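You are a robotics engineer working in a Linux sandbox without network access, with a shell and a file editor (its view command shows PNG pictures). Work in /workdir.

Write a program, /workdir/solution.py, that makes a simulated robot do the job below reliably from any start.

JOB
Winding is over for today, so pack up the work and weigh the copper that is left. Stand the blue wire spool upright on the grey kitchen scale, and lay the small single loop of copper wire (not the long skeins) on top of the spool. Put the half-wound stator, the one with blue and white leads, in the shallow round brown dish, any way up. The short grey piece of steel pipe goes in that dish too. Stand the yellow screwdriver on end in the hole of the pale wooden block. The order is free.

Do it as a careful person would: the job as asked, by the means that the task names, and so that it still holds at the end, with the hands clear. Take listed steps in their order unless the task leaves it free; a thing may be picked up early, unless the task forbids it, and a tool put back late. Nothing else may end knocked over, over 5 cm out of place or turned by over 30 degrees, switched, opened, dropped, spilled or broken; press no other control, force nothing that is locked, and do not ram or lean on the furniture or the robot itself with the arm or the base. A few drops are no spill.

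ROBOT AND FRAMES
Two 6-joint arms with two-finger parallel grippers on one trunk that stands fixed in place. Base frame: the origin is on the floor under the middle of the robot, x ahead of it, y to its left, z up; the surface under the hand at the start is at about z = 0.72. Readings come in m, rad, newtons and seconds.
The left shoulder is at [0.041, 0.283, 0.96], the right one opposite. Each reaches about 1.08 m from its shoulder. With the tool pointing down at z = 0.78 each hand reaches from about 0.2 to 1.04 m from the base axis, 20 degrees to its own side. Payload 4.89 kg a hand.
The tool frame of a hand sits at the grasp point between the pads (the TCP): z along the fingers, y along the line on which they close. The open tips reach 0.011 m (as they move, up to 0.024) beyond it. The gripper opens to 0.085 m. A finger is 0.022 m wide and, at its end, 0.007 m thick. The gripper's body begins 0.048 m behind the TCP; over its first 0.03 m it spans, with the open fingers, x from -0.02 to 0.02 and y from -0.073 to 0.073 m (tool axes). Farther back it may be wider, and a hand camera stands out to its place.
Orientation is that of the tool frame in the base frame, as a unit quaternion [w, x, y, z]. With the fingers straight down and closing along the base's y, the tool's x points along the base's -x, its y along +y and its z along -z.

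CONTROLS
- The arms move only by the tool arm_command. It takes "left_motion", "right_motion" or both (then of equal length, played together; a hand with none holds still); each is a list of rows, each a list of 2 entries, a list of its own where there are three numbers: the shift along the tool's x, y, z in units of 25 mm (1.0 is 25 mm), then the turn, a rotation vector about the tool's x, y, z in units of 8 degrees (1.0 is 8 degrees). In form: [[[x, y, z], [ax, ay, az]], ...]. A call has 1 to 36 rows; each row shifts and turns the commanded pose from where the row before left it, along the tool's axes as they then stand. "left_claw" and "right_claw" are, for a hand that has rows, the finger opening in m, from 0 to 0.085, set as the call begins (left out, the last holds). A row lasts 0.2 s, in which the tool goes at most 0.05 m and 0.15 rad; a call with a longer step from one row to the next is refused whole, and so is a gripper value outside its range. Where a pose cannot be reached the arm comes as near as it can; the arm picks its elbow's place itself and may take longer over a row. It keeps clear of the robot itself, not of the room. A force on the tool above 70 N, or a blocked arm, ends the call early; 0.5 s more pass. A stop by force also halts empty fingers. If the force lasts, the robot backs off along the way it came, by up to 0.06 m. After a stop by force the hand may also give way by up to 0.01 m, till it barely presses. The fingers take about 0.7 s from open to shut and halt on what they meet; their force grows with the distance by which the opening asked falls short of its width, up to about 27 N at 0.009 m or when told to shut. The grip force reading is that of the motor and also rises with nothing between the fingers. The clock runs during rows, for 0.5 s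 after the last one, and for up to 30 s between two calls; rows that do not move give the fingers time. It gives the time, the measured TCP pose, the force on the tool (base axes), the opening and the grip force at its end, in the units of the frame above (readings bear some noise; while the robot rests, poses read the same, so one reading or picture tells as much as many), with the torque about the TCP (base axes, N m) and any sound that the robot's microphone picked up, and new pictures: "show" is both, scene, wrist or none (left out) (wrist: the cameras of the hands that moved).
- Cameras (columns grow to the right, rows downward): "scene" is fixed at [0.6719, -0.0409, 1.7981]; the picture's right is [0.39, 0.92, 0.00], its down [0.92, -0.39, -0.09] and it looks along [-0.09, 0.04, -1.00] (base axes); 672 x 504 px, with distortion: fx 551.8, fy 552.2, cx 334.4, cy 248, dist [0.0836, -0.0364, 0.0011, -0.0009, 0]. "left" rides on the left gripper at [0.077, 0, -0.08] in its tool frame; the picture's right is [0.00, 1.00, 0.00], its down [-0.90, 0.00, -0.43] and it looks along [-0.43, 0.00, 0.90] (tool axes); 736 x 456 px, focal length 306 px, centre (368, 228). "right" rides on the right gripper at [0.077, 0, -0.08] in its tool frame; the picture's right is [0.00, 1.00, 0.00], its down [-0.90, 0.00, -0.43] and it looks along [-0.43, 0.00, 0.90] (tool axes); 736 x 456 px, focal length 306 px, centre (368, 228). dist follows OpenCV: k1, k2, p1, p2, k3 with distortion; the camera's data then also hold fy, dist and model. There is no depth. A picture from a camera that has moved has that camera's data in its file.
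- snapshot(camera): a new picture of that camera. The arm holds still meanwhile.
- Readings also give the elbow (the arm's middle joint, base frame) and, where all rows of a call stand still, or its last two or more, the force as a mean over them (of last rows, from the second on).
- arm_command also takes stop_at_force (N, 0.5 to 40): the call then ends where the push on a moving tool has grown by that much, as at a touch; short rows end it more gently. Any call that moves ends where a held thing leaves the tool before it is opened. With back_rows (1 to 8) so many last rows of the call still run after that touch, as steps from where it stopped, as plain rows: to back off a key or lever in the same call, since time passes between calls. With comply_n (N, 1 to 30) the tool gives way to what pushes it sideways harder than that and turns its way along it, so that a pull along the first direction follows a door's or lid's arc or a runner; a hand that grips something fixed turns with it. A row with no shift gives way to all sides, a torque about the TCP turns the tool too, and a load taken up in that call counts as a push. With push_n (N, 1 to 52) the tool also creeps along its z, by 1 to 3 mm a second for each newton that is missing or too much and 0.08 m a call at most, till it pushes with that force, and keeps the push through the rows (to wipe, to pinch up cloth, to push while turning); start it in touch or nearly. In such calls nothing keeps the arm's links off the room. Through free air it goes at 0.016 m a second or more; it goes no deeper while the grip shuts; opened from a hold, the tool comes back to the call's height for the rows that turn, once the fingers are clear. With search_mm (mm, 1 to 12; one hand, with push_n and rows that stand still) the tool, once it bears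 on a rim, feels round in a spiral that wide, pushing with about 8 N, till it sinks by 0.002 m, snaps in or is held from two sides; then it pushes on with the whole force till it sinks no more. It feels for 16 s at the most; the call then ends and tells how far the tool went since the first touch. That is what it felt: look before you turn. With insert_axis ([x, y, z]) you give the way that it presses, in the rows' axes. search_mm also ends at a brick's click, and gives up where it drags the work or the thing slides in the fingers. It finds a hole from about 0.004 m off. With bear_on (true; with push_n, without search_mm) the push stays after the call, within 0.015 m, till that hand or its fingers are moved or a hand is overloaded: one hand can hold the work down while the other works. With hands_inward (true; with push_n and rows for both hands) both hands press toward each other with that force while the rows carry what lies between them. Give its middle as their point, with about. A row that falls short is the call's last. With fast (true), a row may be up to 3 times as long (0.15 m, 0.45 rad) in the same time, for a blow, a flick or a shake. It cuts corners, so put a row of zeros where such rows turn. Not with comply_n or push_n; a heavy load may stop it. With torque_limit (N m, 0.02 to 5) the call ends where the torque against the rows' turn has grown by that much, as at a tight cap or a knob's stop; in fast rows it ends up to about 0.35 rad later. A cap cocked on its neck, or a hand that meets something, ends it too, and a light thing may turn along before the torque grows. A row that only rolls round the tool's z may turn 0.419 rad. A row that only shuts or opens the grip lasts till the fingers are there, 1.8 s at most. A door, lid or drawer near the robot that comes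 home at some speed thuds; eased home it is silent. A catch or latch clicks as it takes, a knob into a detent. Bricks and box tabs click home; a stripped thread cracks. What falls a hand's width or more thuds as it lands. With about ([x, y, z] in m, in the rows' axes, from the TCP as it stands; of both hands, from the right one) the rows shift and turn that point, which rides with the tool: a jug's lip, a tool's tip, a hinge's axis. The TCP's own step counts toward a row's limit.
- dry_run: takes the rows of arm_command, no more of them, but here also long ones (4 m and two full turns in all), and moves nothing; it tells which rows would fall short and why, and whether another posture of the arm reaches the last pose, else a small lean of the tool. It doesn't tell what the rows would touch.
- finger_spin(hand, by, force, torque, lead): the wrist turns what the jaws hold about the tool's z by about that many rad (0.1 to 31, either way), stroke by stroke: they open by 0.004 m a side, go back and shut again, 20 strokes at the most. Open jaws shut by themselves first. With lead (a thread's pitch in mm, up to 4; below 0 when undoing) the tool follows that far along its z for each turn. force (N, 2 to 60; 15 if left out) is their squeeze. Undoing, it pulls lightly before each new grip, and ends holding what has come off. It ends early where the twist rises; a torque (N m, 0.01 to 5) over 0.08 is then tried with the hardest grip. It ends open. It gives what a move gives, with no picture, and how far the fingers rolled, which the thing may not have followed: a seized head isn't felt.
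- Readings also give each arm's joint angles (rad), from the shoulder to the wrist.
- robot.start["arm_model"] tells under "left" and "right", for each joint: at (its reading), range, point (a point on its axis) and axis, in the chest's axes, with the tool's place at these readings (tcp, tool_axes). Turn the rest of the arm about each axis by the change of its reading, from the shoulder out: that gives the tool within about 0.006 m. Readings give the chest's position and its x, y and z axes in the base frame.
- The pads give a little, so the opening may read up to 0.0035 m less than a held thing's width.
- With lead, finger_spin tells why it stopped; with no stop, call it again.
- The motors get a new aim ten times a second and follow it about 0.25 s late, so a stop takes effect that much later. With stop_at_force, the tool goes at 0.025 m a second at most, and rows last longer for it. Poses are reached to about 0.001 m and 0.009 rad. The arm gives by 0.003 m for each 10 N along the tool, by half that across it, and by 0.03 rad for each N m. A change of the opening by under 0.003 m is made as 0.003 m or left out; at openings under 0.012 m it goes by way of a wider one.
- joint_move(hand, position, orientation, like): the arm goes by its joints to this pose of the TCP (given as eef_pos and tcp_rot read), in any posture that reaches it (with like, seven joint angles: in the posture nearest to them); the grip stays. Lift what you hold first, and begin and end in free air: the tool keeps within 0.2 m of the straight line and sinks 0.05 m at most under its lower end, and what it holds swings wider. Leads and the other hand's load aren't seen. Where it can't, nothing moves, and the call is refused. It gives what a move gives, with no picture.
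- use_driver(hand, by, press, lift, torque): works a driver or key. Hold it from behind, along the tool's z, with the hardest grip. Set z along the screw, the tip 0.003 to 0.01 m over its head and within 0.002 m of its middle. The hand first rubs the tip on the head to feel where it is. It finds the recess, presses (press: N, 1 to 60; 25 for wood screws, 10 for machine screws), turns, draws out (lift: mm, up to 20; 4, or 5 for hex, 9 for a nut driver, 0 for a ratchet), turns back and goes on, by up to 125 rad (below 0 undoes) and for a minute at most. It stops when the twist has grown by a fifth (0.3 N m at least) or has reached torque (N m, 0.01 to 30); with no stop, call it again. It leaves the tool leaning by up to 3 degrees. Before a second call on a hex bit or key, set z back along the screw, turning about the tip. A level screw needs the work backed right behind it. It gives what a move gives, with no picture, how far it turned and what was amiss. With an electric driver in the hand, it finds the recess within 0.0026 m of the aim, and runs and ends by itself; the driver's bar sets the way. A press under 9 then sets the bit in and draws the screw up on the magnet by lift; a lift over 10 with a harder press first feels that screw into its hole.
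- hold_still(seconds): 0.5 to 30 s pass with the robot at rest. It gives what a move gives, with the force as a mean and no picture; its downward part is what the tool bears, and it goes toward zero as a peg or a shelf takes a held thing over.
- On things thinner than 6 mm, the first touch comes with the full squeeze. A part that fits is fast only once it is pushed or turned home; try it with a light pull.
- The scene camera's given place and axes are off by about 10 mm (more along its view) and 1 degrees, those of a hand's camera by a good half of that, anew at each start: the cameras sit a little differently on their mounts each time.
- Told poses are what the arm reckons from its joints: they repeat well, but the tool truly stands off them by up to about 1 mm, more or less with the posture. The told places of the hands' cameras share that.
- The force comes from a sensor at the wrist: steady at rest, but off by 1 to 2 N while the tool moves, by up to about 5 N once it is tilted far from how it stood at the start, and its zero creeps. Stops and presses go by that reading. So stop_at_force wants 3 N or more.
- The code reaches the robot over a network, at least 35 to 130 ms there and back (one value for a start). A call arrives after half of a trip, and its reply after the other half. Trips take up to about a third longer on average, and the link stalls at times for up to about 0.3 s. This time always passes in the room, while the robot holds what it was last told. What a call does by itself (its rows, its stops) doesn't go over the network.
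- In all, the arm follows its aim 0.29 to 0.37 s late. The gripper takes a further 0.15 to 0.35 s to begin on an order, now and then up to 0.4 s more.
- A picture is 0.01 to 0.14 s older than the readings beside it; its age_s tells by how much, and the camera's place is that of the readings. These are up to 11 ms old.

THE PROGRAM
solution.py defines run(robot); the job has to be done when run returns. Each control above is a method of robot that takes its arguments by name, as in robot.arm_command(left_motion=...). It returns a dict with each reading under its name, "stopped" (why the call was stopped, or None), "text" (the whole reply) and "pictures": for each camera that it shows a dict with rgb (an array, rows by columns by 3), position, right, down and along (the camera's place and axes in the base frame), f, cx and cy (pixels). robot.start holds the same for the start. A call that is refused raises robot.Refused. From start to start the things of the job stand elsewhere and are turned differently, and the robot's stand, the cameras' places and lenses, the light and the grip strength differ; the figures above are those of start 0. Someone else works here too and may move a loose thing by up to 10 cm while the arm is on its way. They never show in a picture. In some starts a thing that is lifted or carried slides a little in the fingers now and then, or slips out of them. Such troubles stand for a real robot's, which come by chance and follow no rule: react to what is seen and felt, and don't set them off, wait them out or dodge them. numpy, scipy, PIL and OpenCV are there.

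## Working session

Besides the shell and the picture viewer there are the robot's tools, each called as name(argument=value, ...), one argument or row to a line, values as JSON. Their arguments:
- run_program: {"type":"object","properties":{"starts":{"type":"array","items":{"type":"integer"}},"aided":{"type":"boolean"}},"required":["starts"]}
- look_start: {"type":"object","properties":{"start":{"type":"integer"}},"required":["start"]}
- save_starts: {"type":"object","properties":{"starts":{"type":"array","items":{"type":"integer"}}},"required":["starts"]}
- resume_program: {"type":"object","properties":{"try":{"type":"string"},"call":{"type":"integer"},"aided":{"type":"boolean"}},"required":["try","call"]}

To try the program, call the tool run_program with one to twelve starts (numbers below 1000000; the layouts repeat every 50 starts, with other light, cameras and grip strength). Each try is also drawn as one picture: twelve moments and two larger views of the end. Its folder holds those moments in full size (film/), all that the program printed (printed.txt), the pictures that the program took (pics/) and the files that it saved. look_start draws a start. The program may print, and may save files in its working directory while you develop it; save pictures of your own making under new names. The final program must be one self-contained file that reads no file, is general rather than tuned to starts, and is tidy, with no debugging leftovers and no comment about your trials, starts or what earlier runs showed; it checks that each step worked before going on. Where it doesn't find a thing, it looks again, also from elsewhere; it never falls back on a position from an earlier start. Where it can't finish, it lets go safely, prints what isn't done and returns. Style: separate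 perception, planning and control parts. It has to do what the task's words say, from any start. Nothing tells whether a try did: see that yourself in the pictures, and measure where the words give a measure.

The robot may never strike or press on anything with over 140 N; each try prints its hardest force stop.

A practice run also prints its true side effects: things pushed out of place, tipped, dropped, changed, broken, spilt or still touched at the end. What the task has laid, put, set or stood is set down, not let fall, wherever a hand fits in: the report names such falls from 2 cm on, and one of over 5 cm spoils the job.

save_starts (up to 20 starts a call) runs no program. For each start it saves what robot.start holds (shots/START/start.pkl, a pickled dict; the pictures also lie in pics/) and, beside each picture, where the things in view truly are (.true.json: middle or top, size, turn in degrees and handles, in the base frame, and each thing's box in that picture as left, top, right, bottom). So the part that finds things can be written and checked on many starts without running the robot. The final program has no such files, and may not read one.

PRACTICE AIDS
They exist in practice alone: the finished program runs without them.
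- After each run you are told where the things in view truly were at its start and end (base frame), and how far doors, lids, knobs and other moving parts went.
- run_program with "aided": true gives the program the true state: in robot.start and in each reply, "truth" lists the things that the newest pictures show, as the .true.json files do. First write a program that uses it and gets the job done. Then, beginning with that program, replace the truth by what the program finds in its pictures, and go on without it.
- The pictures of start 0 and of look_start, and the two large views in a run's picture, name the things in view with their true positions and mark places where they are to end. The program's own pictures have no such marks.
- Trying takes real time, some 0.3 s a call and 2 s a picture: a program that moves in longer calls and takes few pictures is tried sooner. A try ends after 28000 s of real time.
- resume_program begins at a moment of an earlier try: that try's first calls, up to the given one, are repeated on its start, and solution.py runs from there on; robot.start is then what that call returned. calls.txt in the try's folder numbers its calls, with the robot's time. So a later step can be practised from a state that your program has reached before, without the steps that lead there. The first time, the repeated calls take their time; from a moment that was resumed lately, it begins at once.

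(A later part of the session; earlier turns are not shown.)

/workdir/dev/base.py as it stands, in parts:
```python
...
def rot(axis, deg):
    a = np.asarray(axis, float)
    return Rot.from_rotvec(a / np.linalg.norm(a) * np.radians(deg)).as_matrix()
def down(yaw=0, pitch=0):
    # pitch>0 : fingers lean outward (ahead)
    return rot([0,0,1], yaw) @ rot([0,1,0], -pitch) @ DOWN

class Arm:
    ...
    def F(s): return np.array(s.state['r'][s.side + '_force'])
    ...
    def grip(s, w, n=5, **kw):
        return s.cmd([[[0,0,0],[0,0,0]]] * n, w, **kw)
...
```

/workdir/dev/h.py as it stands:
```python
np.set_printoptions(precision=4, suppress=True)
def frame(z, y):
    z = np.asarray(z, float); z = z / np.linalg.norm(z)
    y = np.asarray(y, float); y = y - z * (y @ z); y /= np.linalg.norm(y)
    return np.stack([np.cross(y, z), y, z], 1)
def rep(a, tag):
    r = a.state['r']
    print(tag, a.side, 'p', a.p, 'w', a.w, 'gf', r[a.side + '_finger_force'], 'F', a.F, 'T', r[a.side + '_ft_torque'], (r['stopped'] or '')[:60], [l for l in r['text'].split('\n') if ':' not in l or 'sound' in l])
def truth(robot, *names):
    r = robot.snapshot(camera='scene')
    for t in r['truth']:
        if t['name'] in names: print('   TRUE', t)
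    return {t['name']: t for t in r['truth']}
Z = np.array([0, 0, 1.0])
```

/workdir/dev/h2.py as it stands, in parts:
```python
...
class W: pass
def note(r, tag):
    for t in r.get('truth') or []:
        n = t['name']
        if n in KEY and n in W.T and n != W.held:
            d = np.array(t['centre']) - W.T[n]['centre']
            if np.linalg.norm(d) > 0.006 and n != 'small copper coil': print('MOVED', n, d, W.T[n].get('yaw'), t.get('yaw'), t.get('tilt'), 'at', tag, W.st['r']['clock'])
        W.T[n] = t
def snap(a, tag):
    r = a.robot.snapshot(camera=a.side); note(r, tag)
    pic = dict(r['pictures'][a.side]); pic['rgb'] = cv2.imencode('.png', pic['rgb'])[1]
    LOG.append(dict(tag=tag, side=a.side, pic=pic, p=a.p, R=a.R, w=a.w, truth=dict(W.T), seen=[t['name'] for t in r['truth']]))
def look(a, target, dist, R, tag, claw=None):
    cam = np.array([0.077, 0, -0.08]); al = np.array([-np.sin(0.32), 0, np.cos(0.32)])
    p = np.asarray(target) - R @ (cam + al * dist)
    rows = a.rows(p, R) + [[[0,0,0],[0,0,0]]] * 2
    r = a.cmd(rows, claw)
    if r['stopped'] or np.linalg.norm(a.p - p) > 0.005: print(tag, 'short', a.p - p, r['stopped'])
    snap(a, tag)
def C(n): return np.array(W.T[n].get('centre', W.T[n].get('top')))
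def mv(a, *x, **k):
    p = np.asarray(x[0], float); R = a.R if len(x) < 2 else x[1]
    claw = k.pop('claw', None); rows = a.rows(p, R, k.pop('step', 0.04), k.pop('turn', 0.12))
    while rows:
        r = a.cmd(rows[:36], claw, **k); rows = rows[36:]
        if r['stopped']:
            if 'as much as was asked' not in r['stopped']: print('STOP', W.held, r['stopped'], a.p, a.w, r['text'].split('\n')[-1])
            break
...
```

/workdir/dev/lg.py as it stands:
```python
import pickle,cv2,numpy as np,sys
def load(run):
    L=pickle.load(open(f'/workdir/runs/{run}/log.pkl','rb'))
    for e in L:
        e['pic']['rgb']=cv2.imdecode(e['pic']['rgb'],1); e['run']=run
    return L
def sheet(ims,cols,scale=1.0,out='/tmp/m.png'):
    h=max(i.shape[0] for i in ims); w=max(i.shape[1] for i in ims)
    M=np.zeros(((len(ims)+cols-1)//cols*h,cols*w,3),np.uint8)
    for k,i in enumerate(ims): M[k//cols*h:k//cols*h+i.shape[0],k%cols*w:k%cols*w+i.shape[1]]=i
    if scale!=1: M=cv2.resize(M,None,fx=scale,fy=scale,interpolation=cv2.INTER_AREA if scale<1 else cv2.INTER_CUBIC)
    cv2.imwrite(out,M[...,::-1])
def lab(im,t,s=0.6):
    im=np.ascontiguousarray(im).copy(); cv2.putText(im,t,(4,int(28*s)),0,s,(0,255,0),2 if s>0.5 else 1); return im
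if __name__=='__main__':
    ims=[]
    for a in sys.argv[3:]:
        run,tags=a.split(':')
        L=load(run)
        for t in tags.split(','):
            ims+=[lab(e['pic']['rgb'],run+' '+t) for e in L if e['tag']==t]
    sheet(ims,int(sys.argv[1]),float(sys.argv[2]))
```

View /tmp/m.png

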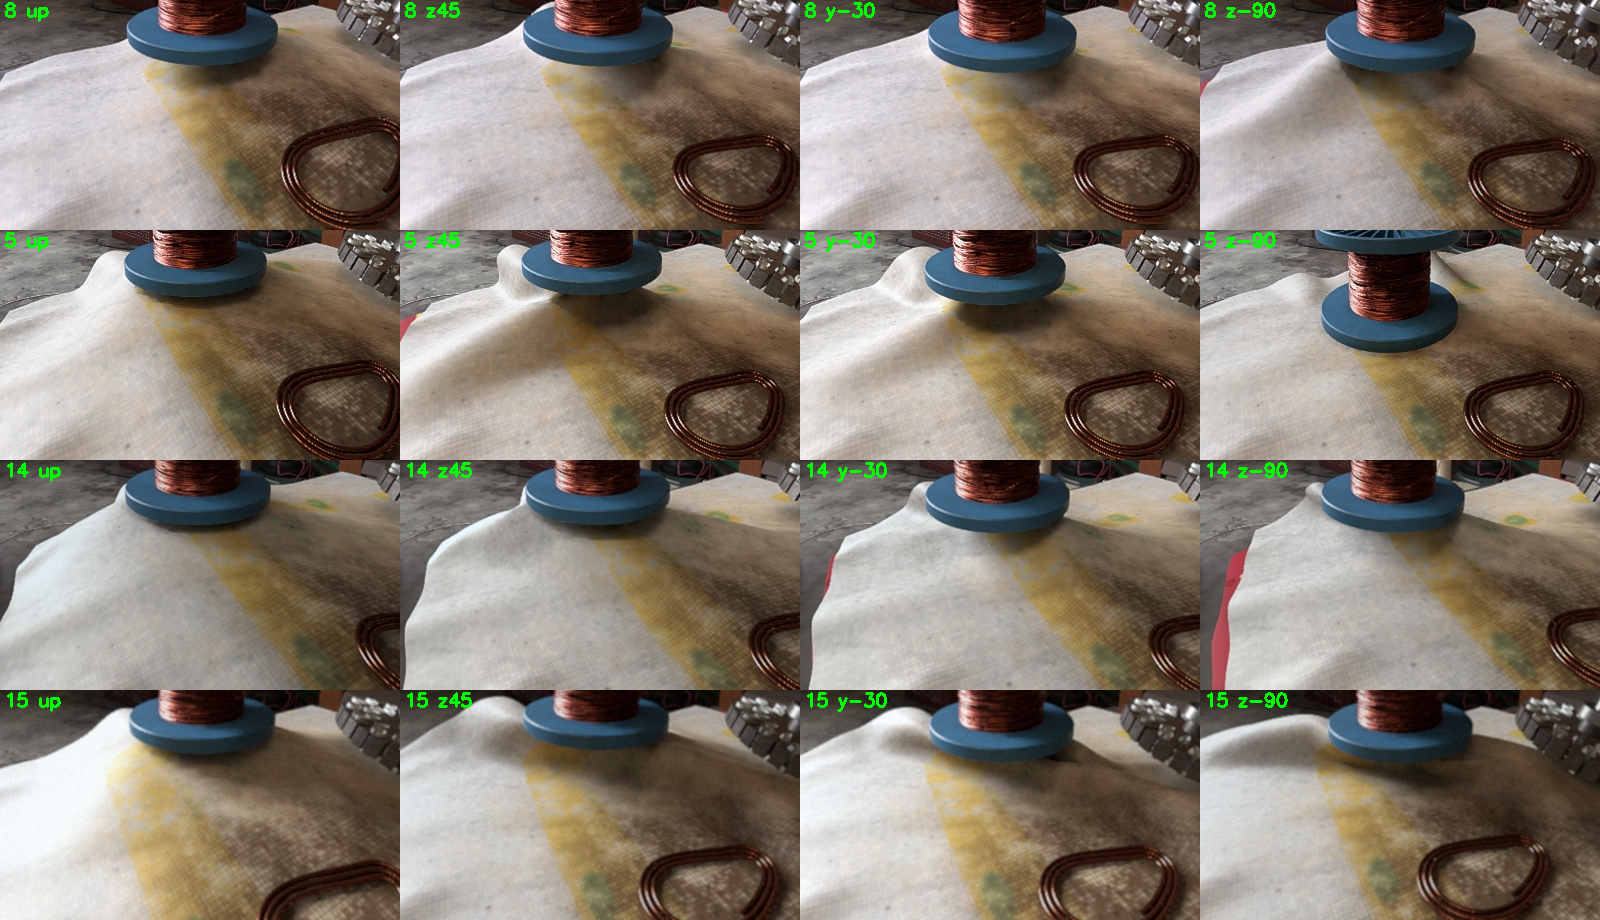

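```bash
cd /workdir
cat > dev/e13.py <<'E'
def job(robot):
    st = {'r': robot.start}; W.st = st; W.held = None; W.T = {}; note(robot.start, 'start')
    L, Rr = Arm(robot, 'left', st), Arm(robot, 'right', st)
    def f(tag):
        L.grip(None, 2); F = L.F - F0
        print(tag, '%.0f,%.0f,%.0f w%.0f R%.0f' % (*F, L.w * 1e3, Rr.F[2]), end='; '); return F
    n = 'blue wire spool'; W.held = n
    c = C(n); g = c + [0, 0.0365, 0.044]
    mv(Rr, [0.5, -0.2, 1.0], down(), claw=0.0)
    mv(L, g + Z * 0.06, down(), claw=0.066)
    mv(L, g, step=0.01, stop_at_force=8); L.grip(None, 3); F0 = L.F; L.grip(0.0, 6); f('shut')
    yaw = 55; d = rot(Z, yaw) @ [1, 0, 0]
    R = down(yaw, 25); P = np.r_[(c - d * 0.08)[:2], 0.7215]; pin = P - R[:, 2] * 0.024
    mv(Rr, pin - R[:, 2] * 0.12, R); mv(Rr, pin - R[:, 2] * 0.012)
    mv(Rr, pin - Z * 0.01, step=0.004, stop_at_force=5)
    for k in range(6):
        mv(Rr, Rr.p - Z * (0.006 + 0.002 * k), step=0.004)
        if Rr.F[2] > 30: break
    f('pin')
    b0 = np.r_[c[:2], 0.722]; p0, R0 = L.p, L.R
    def pose(th, l):
        Q = rot(np.cross(Z, d), min(35, th * 0.65)); b = P + l * (d * np.cos(np.radians(th)) + Z * np.sin(np.radians(th)))
        return b + Q @ (p0 - b0), Q @ R0
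    for th in (15, 30, 45, 55):
        mv(L, *pose(th, 0.078), step=0.01, turn=0.06)
    f('arc'); last = 0
    for l in np.arange(0.082, 0.125, 0.004):
        mv(L, *pose(55, l), step=0.004); F = f('%.0f' % (l * 1e3)); m = np.linalg.norm(F + [0, 0, 6.2])
        if m > 50 or L.w < 0.04 or (m < 2 and last > 5): break
        last = m
    mv(L, *pose(55, 0.078), step=0.01); mv(L, *pose(30, 0.078), step=0.01, turn=0.06); mv(L, p0 + Z * 0.04, R0, step=0.01, turn=0.06)
    mv(Rr, Rr.p - R[:, 2] * 0.05); look(Rr, np.r_[c[:2], 0.76], 0.27, down(60, 50), 'end'); f('end')
E
cat dev/base.py dev/h.py dev/h2.py dev/e13.py > solution.py
```

```text
(no output)
```

run_program(
  starts=[8,15],
  aided=true,
)

```text
start 8: the program ran to its end; ended at 59 s after 47 calls; force stops 0; side effects: spool blue is still touched; picture: runs/015_start8/film.png
truly, at the start (base frame, m): pipe drift middle [0.842, -0.069, 0.729], turned -9.0 degrees; ceiling fan cover middle [0.378, 0.001, 0.74], turned -86.0 degrees; blue wire spool middle [0.704, 0.25, 0.766], turned -107.0 degrees; kitchen scale pan top [0.43, 0.268, 0.738], turned 0.0 degrees; small copper coil middle [0.714, 0.116, 0.723]; half-wound stator middle [0.82, 0.082, 0.778], turned -91.0 degrees; taped screwdriver middle [0.706, -0.018, 0.729], turned 21.0 degrees; pale winding stand bore top [0.45, -0.18, 0.744], turned -90.0 degrees; pliers middle [0.775, -0.086, 0.73], turned 38.0 degrees; pliers handle middle [0.756, -0.071, 0.73], turned to -0.0 degrees (shut 0.0, open 32.0); kitchen scale middle [0.43, 0.25, 0.729], turned 0.0 degrees; pale winding stand middle [0.45, -0.18, 0.742], turned -90.0 degrees; thin copper skein middle [0.835, -0.174, 0.728]; thick copper skein middle [0.834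, -0.156, 0.724]; kitchen scale tare button middle [0.485, 0.164, 0.739], slid to -0.0 (shut 0.0, open 0.002); thick copper skein middle [0.852, -0.181, 0.725]
truly, at the end (base frame, m): pipe drift middle [0.843, -0.068, 0.729], turned -10.0 degrees; ceiling fan cover middle [0.378, 0.001, 0.74], turned -86.0 degrees; blue wire spool middle [0.704, 0.25, 0.804], turned -107.0 degrees; kitchen scale pan top [0.43, 0.268, 0.738], turned 0.0 degrees; small copper coil middle [0.714, 0.121, 0.733]; half-wound stator middle [0.82, 0.082, 0.778], turned -91.0 degrees; taped screwdriver middle [0.711, -0.012, 0.73], turned 20.0 degrees; kitchen scale tare button middle [0.485, 0.164, 0.739], slid to -0.0 (shut 0.0, open 0.002); stator lead middle [0.827, 0.087, 0.825]; woven sack middle [0.761, 0.06, 0.725], its own corners [[0.569, 0.359, 0.722], [0.558, -0.219, 0.722], [0.98, -0.248, 0.721], [0.978, 0.367, 0.721]], 97% lying open; stator lead middle [0.831, 0.115, 0.81]; stator lead middle [0.837, 0.119, 0.808]; flowered oilcloth middle [0.762, 0.044, 0.72], its own corners [[0.55, 0.333, 0.72], [0.566, -0.253, 0.72], [0.977, -0.263, 0.72], [0.985, 0.344, 0.72]], 100% lying open; stator bearing middle [0.907, 0.184, 0.773], turned to -0.0 degrees (shut 0.0, open 360.0); lined stator middle [0.907, 0.183, 0.776], turned -80.0 degrees; pliers handle middle [0.757, -0.068, 0.73], turned to 0.1 degrees (shut 0.0, open 32.0)
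truly, parts that move: pliers handle turns from 0 (shut) to 32 (open) degrees: -0 at the start, -0 to 0.1 on the way, 0.1 at the end; kitchen scale tare button slides from 0 (shut) to 2 (open) mm: -0 at the start, -0 to -0 on the way, -0 at the end; stator bearing turns from 0 (shut) to 360 (open) degrees: 0 at the start, 0 to 0 on the way, -0 at the end
shut 1,-2,-0 w54 R0; pin 2,-0,-0 w54 R46; arc 0,0,-7 w55 R43; 82 0,0,-8 w55 R56; 86 -1,0,-7 w55 R36; 90 -1,0,-7 w55 R34; 94 -0,0,-7 w55 R55; 98 -1,0,-7 w55 R37; 102 -1,-0,-7 w55 R29; 106 -1,-2,-8 w55 R30; 110 -1,-2,-8 w55 R38; 114 -0,-3,-10 w55 R55; 118 -1,-6,-11 w54 R27; 122 -0,-6,-12 w54 R42; MOVED taped screwdriver [0.005 0.006 0.001] 21.0 20.0 30 at end 57.9
end -0,-3,-7 w54 R-4;

start 15: the program ran to its end; ended at 41 s after 27 calls; force stops 0; side effects: none; picture: runs/015_start15/film.png
truly, at the start (base frame, m): pipe drift middle [0.842, -0.069, 0.729], turned -9.0 degrees; ceiling fan cover middle [0.4, 0.03, 0.74], turned -90.0 degrees; blue wire spool middle [0.74, 0.281, 0.766], turned 102.0 degrees; kitchen scale pan top [0.43, 0.268, 0.738], turned 0.0 degrees; small copper coil middle [0.714, 0.117, 0.723]; half-wound stator middle [0.82, 0.082, 0.778], turned -91.0 degrees; taped screwdriver middle [0.706, -0.018, 0.729], turned 21.0 degrees; pale winding stand bore top [0.45, -0.18, 0.744], turned -90.0 degrees; pale winding stand middle [0.45, -0.18, 0.742], turned -90.0 degrees; pliers middle [0.775, -0.086, 0.73], turned 38.0 degrees; pliers handle middle [0.756, -0.071, 0.73], turned to -0.0 degrees (shut 0.0, open 32.0); thin copper skein middle [0.835, -0.174, 0.728]; thick copper skein middle [0.834, -0.156, 0.724]; thick copper skein middle [0.852, -0.181, 0.725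]; pin punch middle [0.842, -0.144, 0.725], turned -105.0 degrees; thin copper skein middle [0.872, -0.182, 0.725]
truly, at the end (base frame, m): pipe drift middle [0.842, -0.069, 0.729], turned -9.0 degrees; ceiling fan cover middle [0.4, 0.03, 0.74], turned -90.0 degrees; blue wire spool middle [0.734, 0.274, 0.765], turned 102.0 degrees; kitchen scale pan top [0.43, 0.268, 0.738], turned 0.0 degrees; small copper coil middle [0.714, 0.117, 0.723]; half-wound stator middle [0.82, 0.082, 0.778], turned -91.0 degrees; taped screwdriver middle [0.706, -0.018, 0.729], turned 21.0 degrees; pale winding stand bore top [0.45, -0.18, 0.744], turned -90.0 degrees; stator lead middle [0.831, 0.114, 0.81]; stator lead middle [0.827, 0.087, 0.825]; stator lead middle [0.837, 0.119, 0.808]; woven sack middle [0.756, 0.056, 0.721], its own corners [[0.541, 0.346, 0.721], [0.558, -0.23, 0.722], [0.982, -0.248, 0.721], [0.985, 0.367, 0.721]], 100% lying open; flowered oilcloth middle [0.762, 0.043, 0.72], its own corners [[0.55, 0.336, 0.72], [0.566, -0.256, 0.72], [0.978, -0.263, 0.72], [0.985, 0.344, 0.72]], 100% lying open; kitchen scale tare button middle [0.485, 0.164, 0.739], slid to -0.0 (shut 0.0, open 0.002); stator bearing middle [0.908, 0.184, 0.773], turned to -0.0 degrees (shut 0.0, open 360.0); lined stator middle [0.909, 0.183, 0.776], turned -81.0 degrees
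truly, parts that move: pliers handle turns from 0 (shut) to 32 (open) degrees: -0 at the start, -0 to -0 on the way, -0 at the end; kitchen scale tare button slides from 0 (shut) to 2 (open) mm: -0 at the start, -0 to -0 on the way, -0 at the end; stator bearing turns from 0 (shut) to 360 (open) degrees: 0 at the start, 0 to 0 on the way, -0 at the end
shut -0,-3,-0 w54 R0; pin 0,-1,-0 w54 R30; STOP blue wire spool stopped in row 3 (left hand): the held thing left the tool; the commanded pose is now the measured one [0.7479 0.3302 0.8388] 0.0 stopped in row 3 (left hand): the held thing left the tool; the commanded pose is now the measured one
arc 1,1,-0 w0 R3; 82 1,1,-0 w0 R2; end -0,0,-0 w0 R-1;
```

```bash
cd /workdir; ls runs/015_start8/film; python3 -c "
import cv2,glob,sys; sys.path.insert(0,'dev')
from lg import *
ims=[]
for r in ['015_start8','015_start15']:
    fs=sorted(glob.glob('runs/'+r+'/film/*.png'))
    for f in fs[3:11:2]+fs[-1:]+fs[-2:-1]:
        im=cv2.imread(f)[...,::-1]; ims.append(lab(im,r[9:]+f.split('/')[-1]))
print(ims[0].shape); sheet(ims,3,0.75)"
```

```text
00_0s.png
01_7s.png
02_14s.png
03_20s.png
04_26s.png
05_33s.png
06_33s.png
07_39s.png
08_45s.png
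09_50s.png
10_55s.png
11_59s.png
(400, 640, 3)
```

View /tmp/m.png

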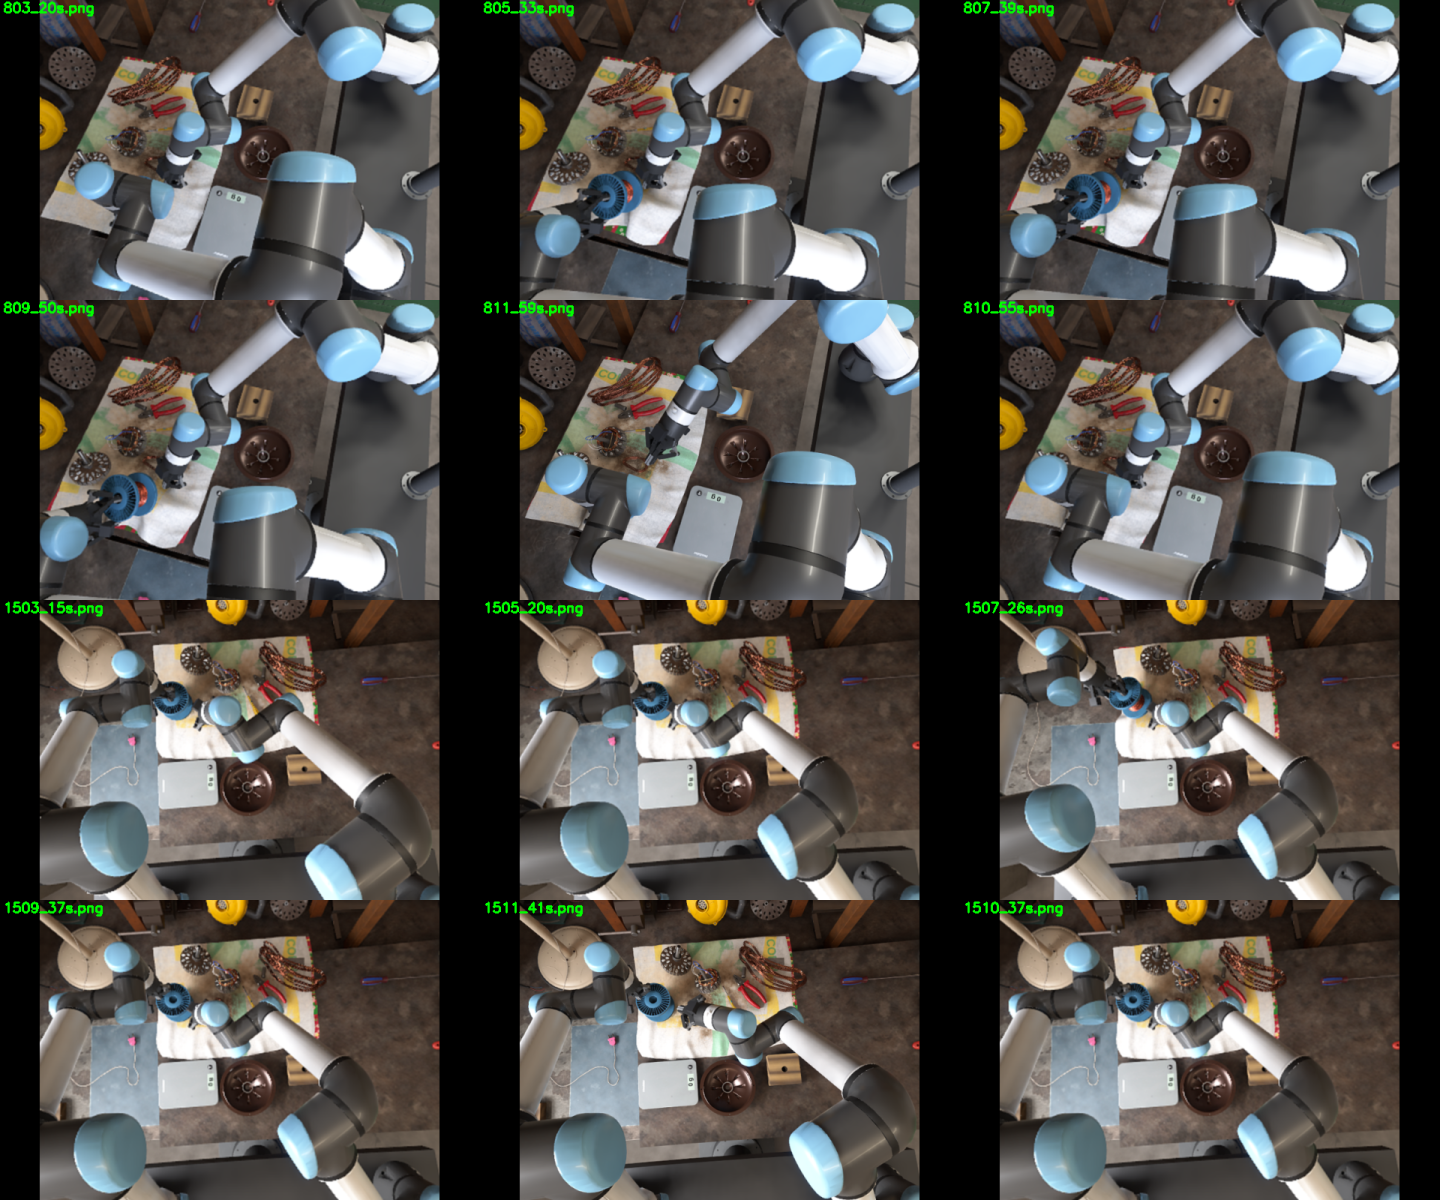

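```bash
cd /workdir
cat > dev/e14.py <<'E'
def job(robot):
    st = {'r': robot.start}; W.st = st; W.held = None; W.T = {}; note(robot.start, 'start')
    L, Rr = Arm(robot, 'left', st), Arm(robot, 'right', st)
    def f(tag):
        Rr.grip(None, 2); F = Rr.F - F0 + [0, 0, 6.2]
        T = np.array(st['r']['right_ft_torque']) - T0 - np.cross([0, 0.0365, -0.044], [0, 0, -6.2]); T = T - np.cross([0, 0.0365, -0.088], F)
        r = np.array([T[1], -T[0]]) / -F[2] * 1e3 if F[2] < -3 else np.zeros(2)
        print(tag, '%.0f,%.0f,%.0f r%.0f,%.0f P%.0f' % (*F, *r, L.F[2]), end='; '); return F
    n = 'blue wire spool'; W.held = n
    c = C(n); g = c + [0, -0.0365, 0.044]
    mv(L, [0.7, 0.45, 1.0], down(-90), claw=0.0)
    mv(Rr, [0.6, 0, 1.0], down()); mv(Rr, g + Z * 0.06, down(), claw=0.066)
    mv(Rr, g, step=0.01, stop_at_force=8); Rr.grip(None, 3); F0 = Rr.F; T0 = np.array(st['r']['right_ft_torque']); Rr.grip(0.0, 6)
    mv(Rr, Rr.p + Z * 0.004); p0 = Rr.p
    for az in (-22,):
        R = down(az + 45 - 180, 30); P = np.r_[(c + rot(Z, az) @ [0.078, 0, 0])[:2], 0.7215]; pin = P - R[:, 2] * 0.024 + Z * 0.005
        mv(L, np.r_[(pin - R[:, 2] * 0.12)[:2] + [0, 0.1], 0.95], R); mv(L, pin - R[:, 2] * 0.12); mv(L, pin - R[:, 2] * 0.012, stop_at_force=8); print(L.p - pin)
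        mv(L, pin - Z * 0.02, step=0.004, stop_at_force=5)
        mv(L, L.p - Z * 0.008, step=0.004); f('pin'); snap(L, 'pin')
        for k in range(12):
            mv(Rr, Rr.p + Z * 0.004, step=0.004); F = f('%.0f' % ((Rr.p - p0)[2] * 1e3))
            if np.linalg.norm(F) > 40 or Rr.w < 0.04: break
        snap(L, 'pull')
        mv(L, L.p - R[:, 2] * 0.08); f('end'); snap(L, 'end')
E
cat dev/base.py dev/h.py dev/h2.py dev/e14.py > solution.py
```

```text
(no output)
```

run_program(
  starts=[8],
  aided=true,
)

```text
start 8: the program ran to its end; ended at 56 s after 42 calls; force stops 0; side effects: spool blue is still touched; picture: runs/016_start8/film.png
truly, at the start (base frame, m): pipe drift middle [0.842, -0.069, 0.729], turned -9.0 degrees; ceiling fan cover middle [0.378, 0.001, 0.74], turned -86.0 degrees; blue wire spool middle [0.704, 0.25, 0.766], turned -107.0 degrees; kitchen scale pan top [0.43, 0.268, 0.738], turned 0.0 degrees; small copper coil middle [0.714, 0.116, 0.723]; half-wound stator middle [0.82, 0.082, 0.778], turned -91.0 degrees; taped screwdriver middle [0.706, -0.018, 0.729], turned 21.0 degrees; pale winding stand bore top [0.45, -0.18, 0.744], turned -90.0 degrees; pliers middle [0.775, -0.086, 0.73], turned 38.0 degrees; pliers handle middle [0.756, -0.071, 0.73], turned to -0.0 degrees (shut 0.0, open 32.0); kitchen scale middle [0.43, 0.25, 0.729], turned 0.0 degrees; pale winding stand middle [0.45, -0.18, 0.742], turned -90.0 degrees; thin copper skein middle [0.835, -0.174, 0.728]; thick copper skein middle [0.834, -0.156, 0.724]; kitchen scale tare button middle [0.485, 0.164, 0.739], slid to -0.0 (shut 0.0, open 0.002); thick copper skein middle [0.852, -0.181, 0.725]
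truly, at the end (base frame, m): pipe drift middle [0.842, -0.069, 0.729], turned -9.0 degrees; ceiling fan cover middle [0.378, 0.001, 0.74], turned -86.0 degrees; blue wire spool middle [0.704, 0.248, 0.814], turned -107.0 degrees; small copper coil middle [0.714, 0.117, 0.723]; half-wound stator middle [0.82, 0.082, 0.778], turned -91.0 degrees; taped screwdriver middle [0.706, -0.018, 0.729], turned 21.0 degrees; pale winding stand bore top [0.45, -0.18, 0.744], turned -90.0 degrees; stator bearing middle [0.908, 0.184, 0.773], turned to -0.0 degrees (shut 0.0, open 360.0); lined stator middle [0.909, 0.183, 0.776], turned -81.0 degrees; stator lead middle [0.837, 0.119, 0.808]; stator lead middle [0.831, 0.114, 0.81]; stator lead middle [0.827, 0.087, 0.825]; woven sack middle [0.757, 0.057, 0.721], its own corners [[0.539, 0.347, 0.721], [0.558, -0.231, 0.722], [0.982, -0.248, 0.721], [0.995, 0.366, 0.721]], 100% lying open; flowered oilcloth middle [0.762, 0.043, 0.72], its own corners [[0.55, 0.336, 0.72], [0.566, -0.257, 0.72], [0.978, -0.263, 0.72], [0.985, 0.344, 0.72]], 100% lying open; kitchen scale middle [0.43, 0.25, 0.729], turned 0.0 degrees; pliers handle middle [0.756, -0.071, 0.73], turned to -0.0 degrees (shut 0.0, open 32.0)
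truly, parts that move: pliers handle turns from 0 (shut) to 32 (open) degrees: -0 at the start, -0 to -0 on the way, -0 at the end; kitchen scale tare button slides from 0 (shut) to 2 (open) mm: -0 at the start, -0 to -0 on the way, -0 at the end; stator bearing turns from 0 (shut) to 360 (open) degrees: 0 at the start, 0 to 0 on the way, -0 at the end
[0.0057 0.0027 0.0102]
pin 1,-0,2 r0,0 P18; 3 0,-0,-1 r0,0 P18; 9 0,0,-1 r0,0 P18; 13 0,-0,-0 r0,0 P18; 17 0,-0,-0 r0,0 P18; 20 0,-0,-1 r0,0 P18; 25 -0,0,-0 r0,0 P18; 29 -0,1,-0 r0,0 P18; 33 -0,-0,-1 r0,0 P18; 37 0,-0,-0 r0,0 P18; 41 0,-1,-0 r0,0 P18; 44 -0,0,-1 r0,0 P18; 48 0,-0,-0 r0,0 P18; end -0,-0,-0 r0,0 P-0;
```

```bash
cd /workdir
cat > dev/e15.py <<'E'
def job(robot):
    st = {'r': robot.start}; W.st = st; W.held = None; W.T = {}; note(robot.start, 'start')
    L, Rr = Arm(robot, 'left', st), Arm(robot, 'right', st)
    def f(tag):
        Rr.grip(None, 2); F = Rr.F - F0 + [0, 0, 6.2]
        print(tag, '%.1f,%.1f,%.1f' % (*F,), end='; '); return F
    n = 'blue wire spool'; W.held = n
    c = C(n); g = c + [0, -0.0365, 0.044]
    mv(L, [0.7, 0.45, 1.0], down(-90), claw=0.0)
    mv(Rr, [0.6, 0, 1.0], down()); mv(Rr, g + Z * 0.06, down(), claw=0.066)
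    mv(Rr, g, step=0.01, stop_at_force=8); Rr.grip(None, 3); F0 = Rr.F; Rr.grip(0.0, 6)
    mv(Rr, Rr.p + Z * 0.004); p0 = Rr.p
    st['r'] = robot.hold_still(seconds=16)
    for k in range(12):
        mv(Rr, Rr.p + Z * 0.004, step=0.004)
        if k % 3 == 2: f('%.0f' % ((Rr.p - p0)[2] * 1e3))
        else: Rr.grip(None, 2)
    mv(Rr, Rr.p + [-0.015, 0.015, 0]); f('probe')
E
cat dev/base.py dev/h.py dev/h2.py dev/e15.py > solution.py
```

```text
(no output)
```

run_program(
  starts=[8,15],
  aided=true,
)

```text
start 8: the program ran to its end; ended at 58 s after 34 calls; force stops 0; side effects: spool blue is still touched; picture: runs/017_start8/film.png
truly, at the start (base frame, m): pipe drift middle [0.842, -0.069, 0.729], turned -9.0 degrees; ceiling fan cover middle [0.378, 0.001, 0.74], turned -86.0 degrees; blue wire spool middle [0.704, 0.25, 0.766], turned -107.0 degrees; kitchen scale pan top [0.43, 0.268, 0.738], turned 0.0 degrees; small copper coil middle [0.714, 0.116, 0.723]; half-wound stator middle [0.82, 0.082, 0.778], turned -91.0 degrees; taped screwdriver middle [0.706, -0.018, 0.729], turned 21.0 degrees; pale winding stand bore top [0.45, -0.18, 0.744], turned -90.0 degrees; pliers middle [0.775, -0.086, 0.73], turned 38.0 degrees; pliers handle middle [0.756, -0.071, 0.73], turned to -0.0 degrees (shut 0.0, open 32.0); kitchen scale middle [0.43, 0.25, 0.729], turned 0.0 degrees; pale winding stand middle [0.45, -0.18, 0.742], turned -90.0 degrees; thin copper skein middle [0.835, -0.174, 0.728]; thick copper skein middle [0.834, -0.156, 0.724]; kitchen scale tare button middle [0.485, 0.164, 0.739], slid to -0.0 (shut 0.0, open 0.002); thick copper skein middle [0.852, -0.181, 0.725]
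truly, at the end (base frame, m): pipe drift middle [0.842, -0.069, 0.729], turned -9.0 degrees; ceiling fan cover middle [0.378, 0.001, 0.74], turned -86.0 degrees; blue wire spool middle [0.689, 0.264, 0.817], turned -107.0 degrees; kitchen scale pan top [0.43, 0.268, 0.738], turned 0.0 degrees; small copper coil middle [0.714, 0.116, 0.723]; half-wound stator middle [0.82, 0.082, 0.778], turned -91.0 degrees; taped screwdriver middle [0.706, -0.018, 0.729], turned 21.0 degrees; pale winding stand bore top [0.45, -0.18, 0.744], turned -90.0 degrees; stator lead middle [0.831, 0.114, 0.81]; stator lead middle [0.837, 0.119, 0.808]; stator lead middle [0.827, 0.087, 0.825]; woven sack middle [0.757, 0.057, 0.721], its own corners [[0.538, 0.346, 0.721], [0.558, -0.231, 0.722], [0.982, -0.248, 0.721], [0.995, 0.366, 0.721]], 100% lying open; stator bearing middle [0.908, 0.184, 0.773], turned to 0.0 degrees (shut 0.0, open 360.0); lined stator middle [0.909, 0.183, 0.776], turned -81.0 degrees; flowered oilcloth middle [0.761, 0.043, 0.72], its own corners [[0.549, 0.336, 0.72], [0.566, -0.257, 0.72], [0.978, -0.263, 0.72], [0.985, 0.344, 0.72]], 100% lying open; kitchen scale tare button middle [0.485, 0.164, 0.739], slid to -0.0 (shut 0.0, open 0.002)
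truly, parts that move: pliers handle turns from 0 (shut) to 32 (open) degrees: -0 at the start, -0 to -0 on the way, -0 at the end; kitchen scale tare button slides from 0 (shut) to 2 (open) mm: -0 at the start, -0 to -0 on the way, -0 at the end; stator bearing turns from 0 (shut) to 360 (open) degrees: 0 at the start, 0 to 0 on the way, 0 at the end
14 0.1,-0.2,-0.5; 27 0.1,-0.1,-0.5; 38 -0.1,0.2,-1.0; 50 0.1,0.2,-0.7; probe 0.8,-0.3,-0.7;

start 15: the program ran to its end; ended at 60 s after 34 calls; force stops 0; side effects: none; picture: runs/017_start15/film.png
truly, at the start (base frame, m): pipe drift middle [0.842, -0.069, 0.729], turned -9.0 degrees; ceiling fan cover middle [0.4, 0.03, 0.74], turned -90.0 degrees; blue wire spool middle [0.74, 0.281, 0.766], turned 102.0 degrees; kitchen scale pan top [0.43, 0.268, 0.738], turned 0.0 degrees; small copper coil middle [0.714, 0.117, 0.723]; half-wound stator middle [0.82, 0.082, 0.778], turned -91.0 degrees; taped screwdriver middle [0.706, -0.018, 0.729], turned 21.0 degrees; pale winding stand bore top [0.45, -0.18, 0.744], turned -90.0 degrees; pale winding stand middle [0.45, -0.18, 0.742], turned -90.0 degrees; pliers middle [0.775, -0.086, 0.73], turned 38.0 degrees; pliers handle middle [0.756, -0.071, 0.73], turned to -0.0 degrees (shut 0.0, open 32.0); thin copper skein middle [0.835, -0.174, 0.728]; thick copper skein middle [0.834, -0.156, 0.724]; thick copper skein middle [0.852, -0.181, 0.725]; pin punch middle [0.842, -0.144, 0.725], turned -105.0 degrees; thin copper skein middle [0.872, -0.182, 0.725]
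truly, at the end (base frame, m): pipe drift middle [0.842, -0.069, 0.729], turned -9.0 degrees; ceiling fan cover middle [0.4, 0.03, 0.74], turned -90.0 degrees; blue wire spool middle [0.74, 0.281, 0.766], turned 102.0 degrees; kitchen scale pan top [0.43, 0.268, 0.738], turned 0.0 degrees; small copper coil middle [0.714, 0.117, 0.723]; half-wound stator middle [0.82, 0.082, 0.778], turned -91.0 degrees; taped screwdriver middle [0.706, -0.018, 0.729], turned 21.0 degrees; stator lead middle [0.831, 0.114, 0.81]; stator lead middle [0.837, 0.119, 0.808]; stator lead middle [0.827, 0.087, 0.825]; stator bearing middle [0.908, 0.184, 0.773], turned to 0.0 degrees (shut 0.0, open 360.0); woven sack middle [0.757, 0.057, 0.721], its own corners [[0.538, 0.347, 0.721], [0.558, -0.231, 0.722], [0.982, -0.248, 0.721], [0.995, 0.366, 0.721]], 100% lying open; lined stator middle [0.909, 0.183, 0.776], turned -81.0 degrees; flowered oilcloth middle [0.761, 0.043, 0.72], its own corners [[0.549, 0.336, 0.72], [0.566, -0.257, 0.72], [0.978, -0.263, 0.72], [0.985, 0.344, 0.72]], 100% lying open; kitchen scale tare button middle [0.485, 0.164, 0.739], slid to -0.0 (shut 0.0, open 0.002); kitchen scale middle [0.43, 0.25, 0.729], turned 0.0 degrees
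truly, parts that move: pliers handle turns from 0 (shut) to 32 (open) degrees: -0 at the start, -0 to -0 on the way, -0 at the end; kitchen scale tare button slides from 0 (shut) to 2 (open) mm: -0 at the start, -0 to -0 on the way, -0 at the end; stator bearing turns from 0 (shut) to 360 (open) degrees: 0 at the start, 0 to 0 on the way, 0 at the end
12 -0.5,0.5,4.7; 20 -0.6,0.8,5.2; 32 -0.3,0.3,4.5; 40 -0.4,0.6,5.0; probe -0.3,0.5,5.4;
```

```bash
cd /workdir
cat > dev/e16.py <<'E'
def job(robot):
    st = {'r': robot.start}; W.st = st; W.held = None; W.T = {}; note(robot.start, 'start')
    A = Arm(robot, 'left', st)
    def f(tag):
        A.grip(None, 2); F = A.F - F0 + [0, 0, 6.2]
        print(tag, '%.1f,%.1f,%.1f w%.0f' % (*F, A.w * 1e3), end='; '); return F
    n = 'blue wire spool'; W.held = n
    c = C(n); g = c + [0, 0.0365, 0.044]
    mv(A, g + Z * 0.06, down(), claw=0.066)
    mv(A, g, step=0.01, stop_at_force=8); A.grip(None, 3); F0 = A.F; A.grip(0.0, 6); p0 = A.p
    for dz in (0.003, 0.001, 0.001, 0.002):
        mv(A, A.p + Z * dz); st['r'] = robot.hold_still(seconds=5); f('%.1f' % ((A.p - p0)[2] * 1e3))
    for k in range(9):
        mv(A, A.p + Z * 0.004, step=0.004); A.grip(None, 2)
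    f('%.0f' % ((A.p - p0)[2] * 1e3))
    mv(A, A.p + [-0.02, 0.015, 0]); f('probe')
E
cat dev/base.py dev/h.py dev/h2.py dev/e16.py > solution.py
```

```text
(no output)
```

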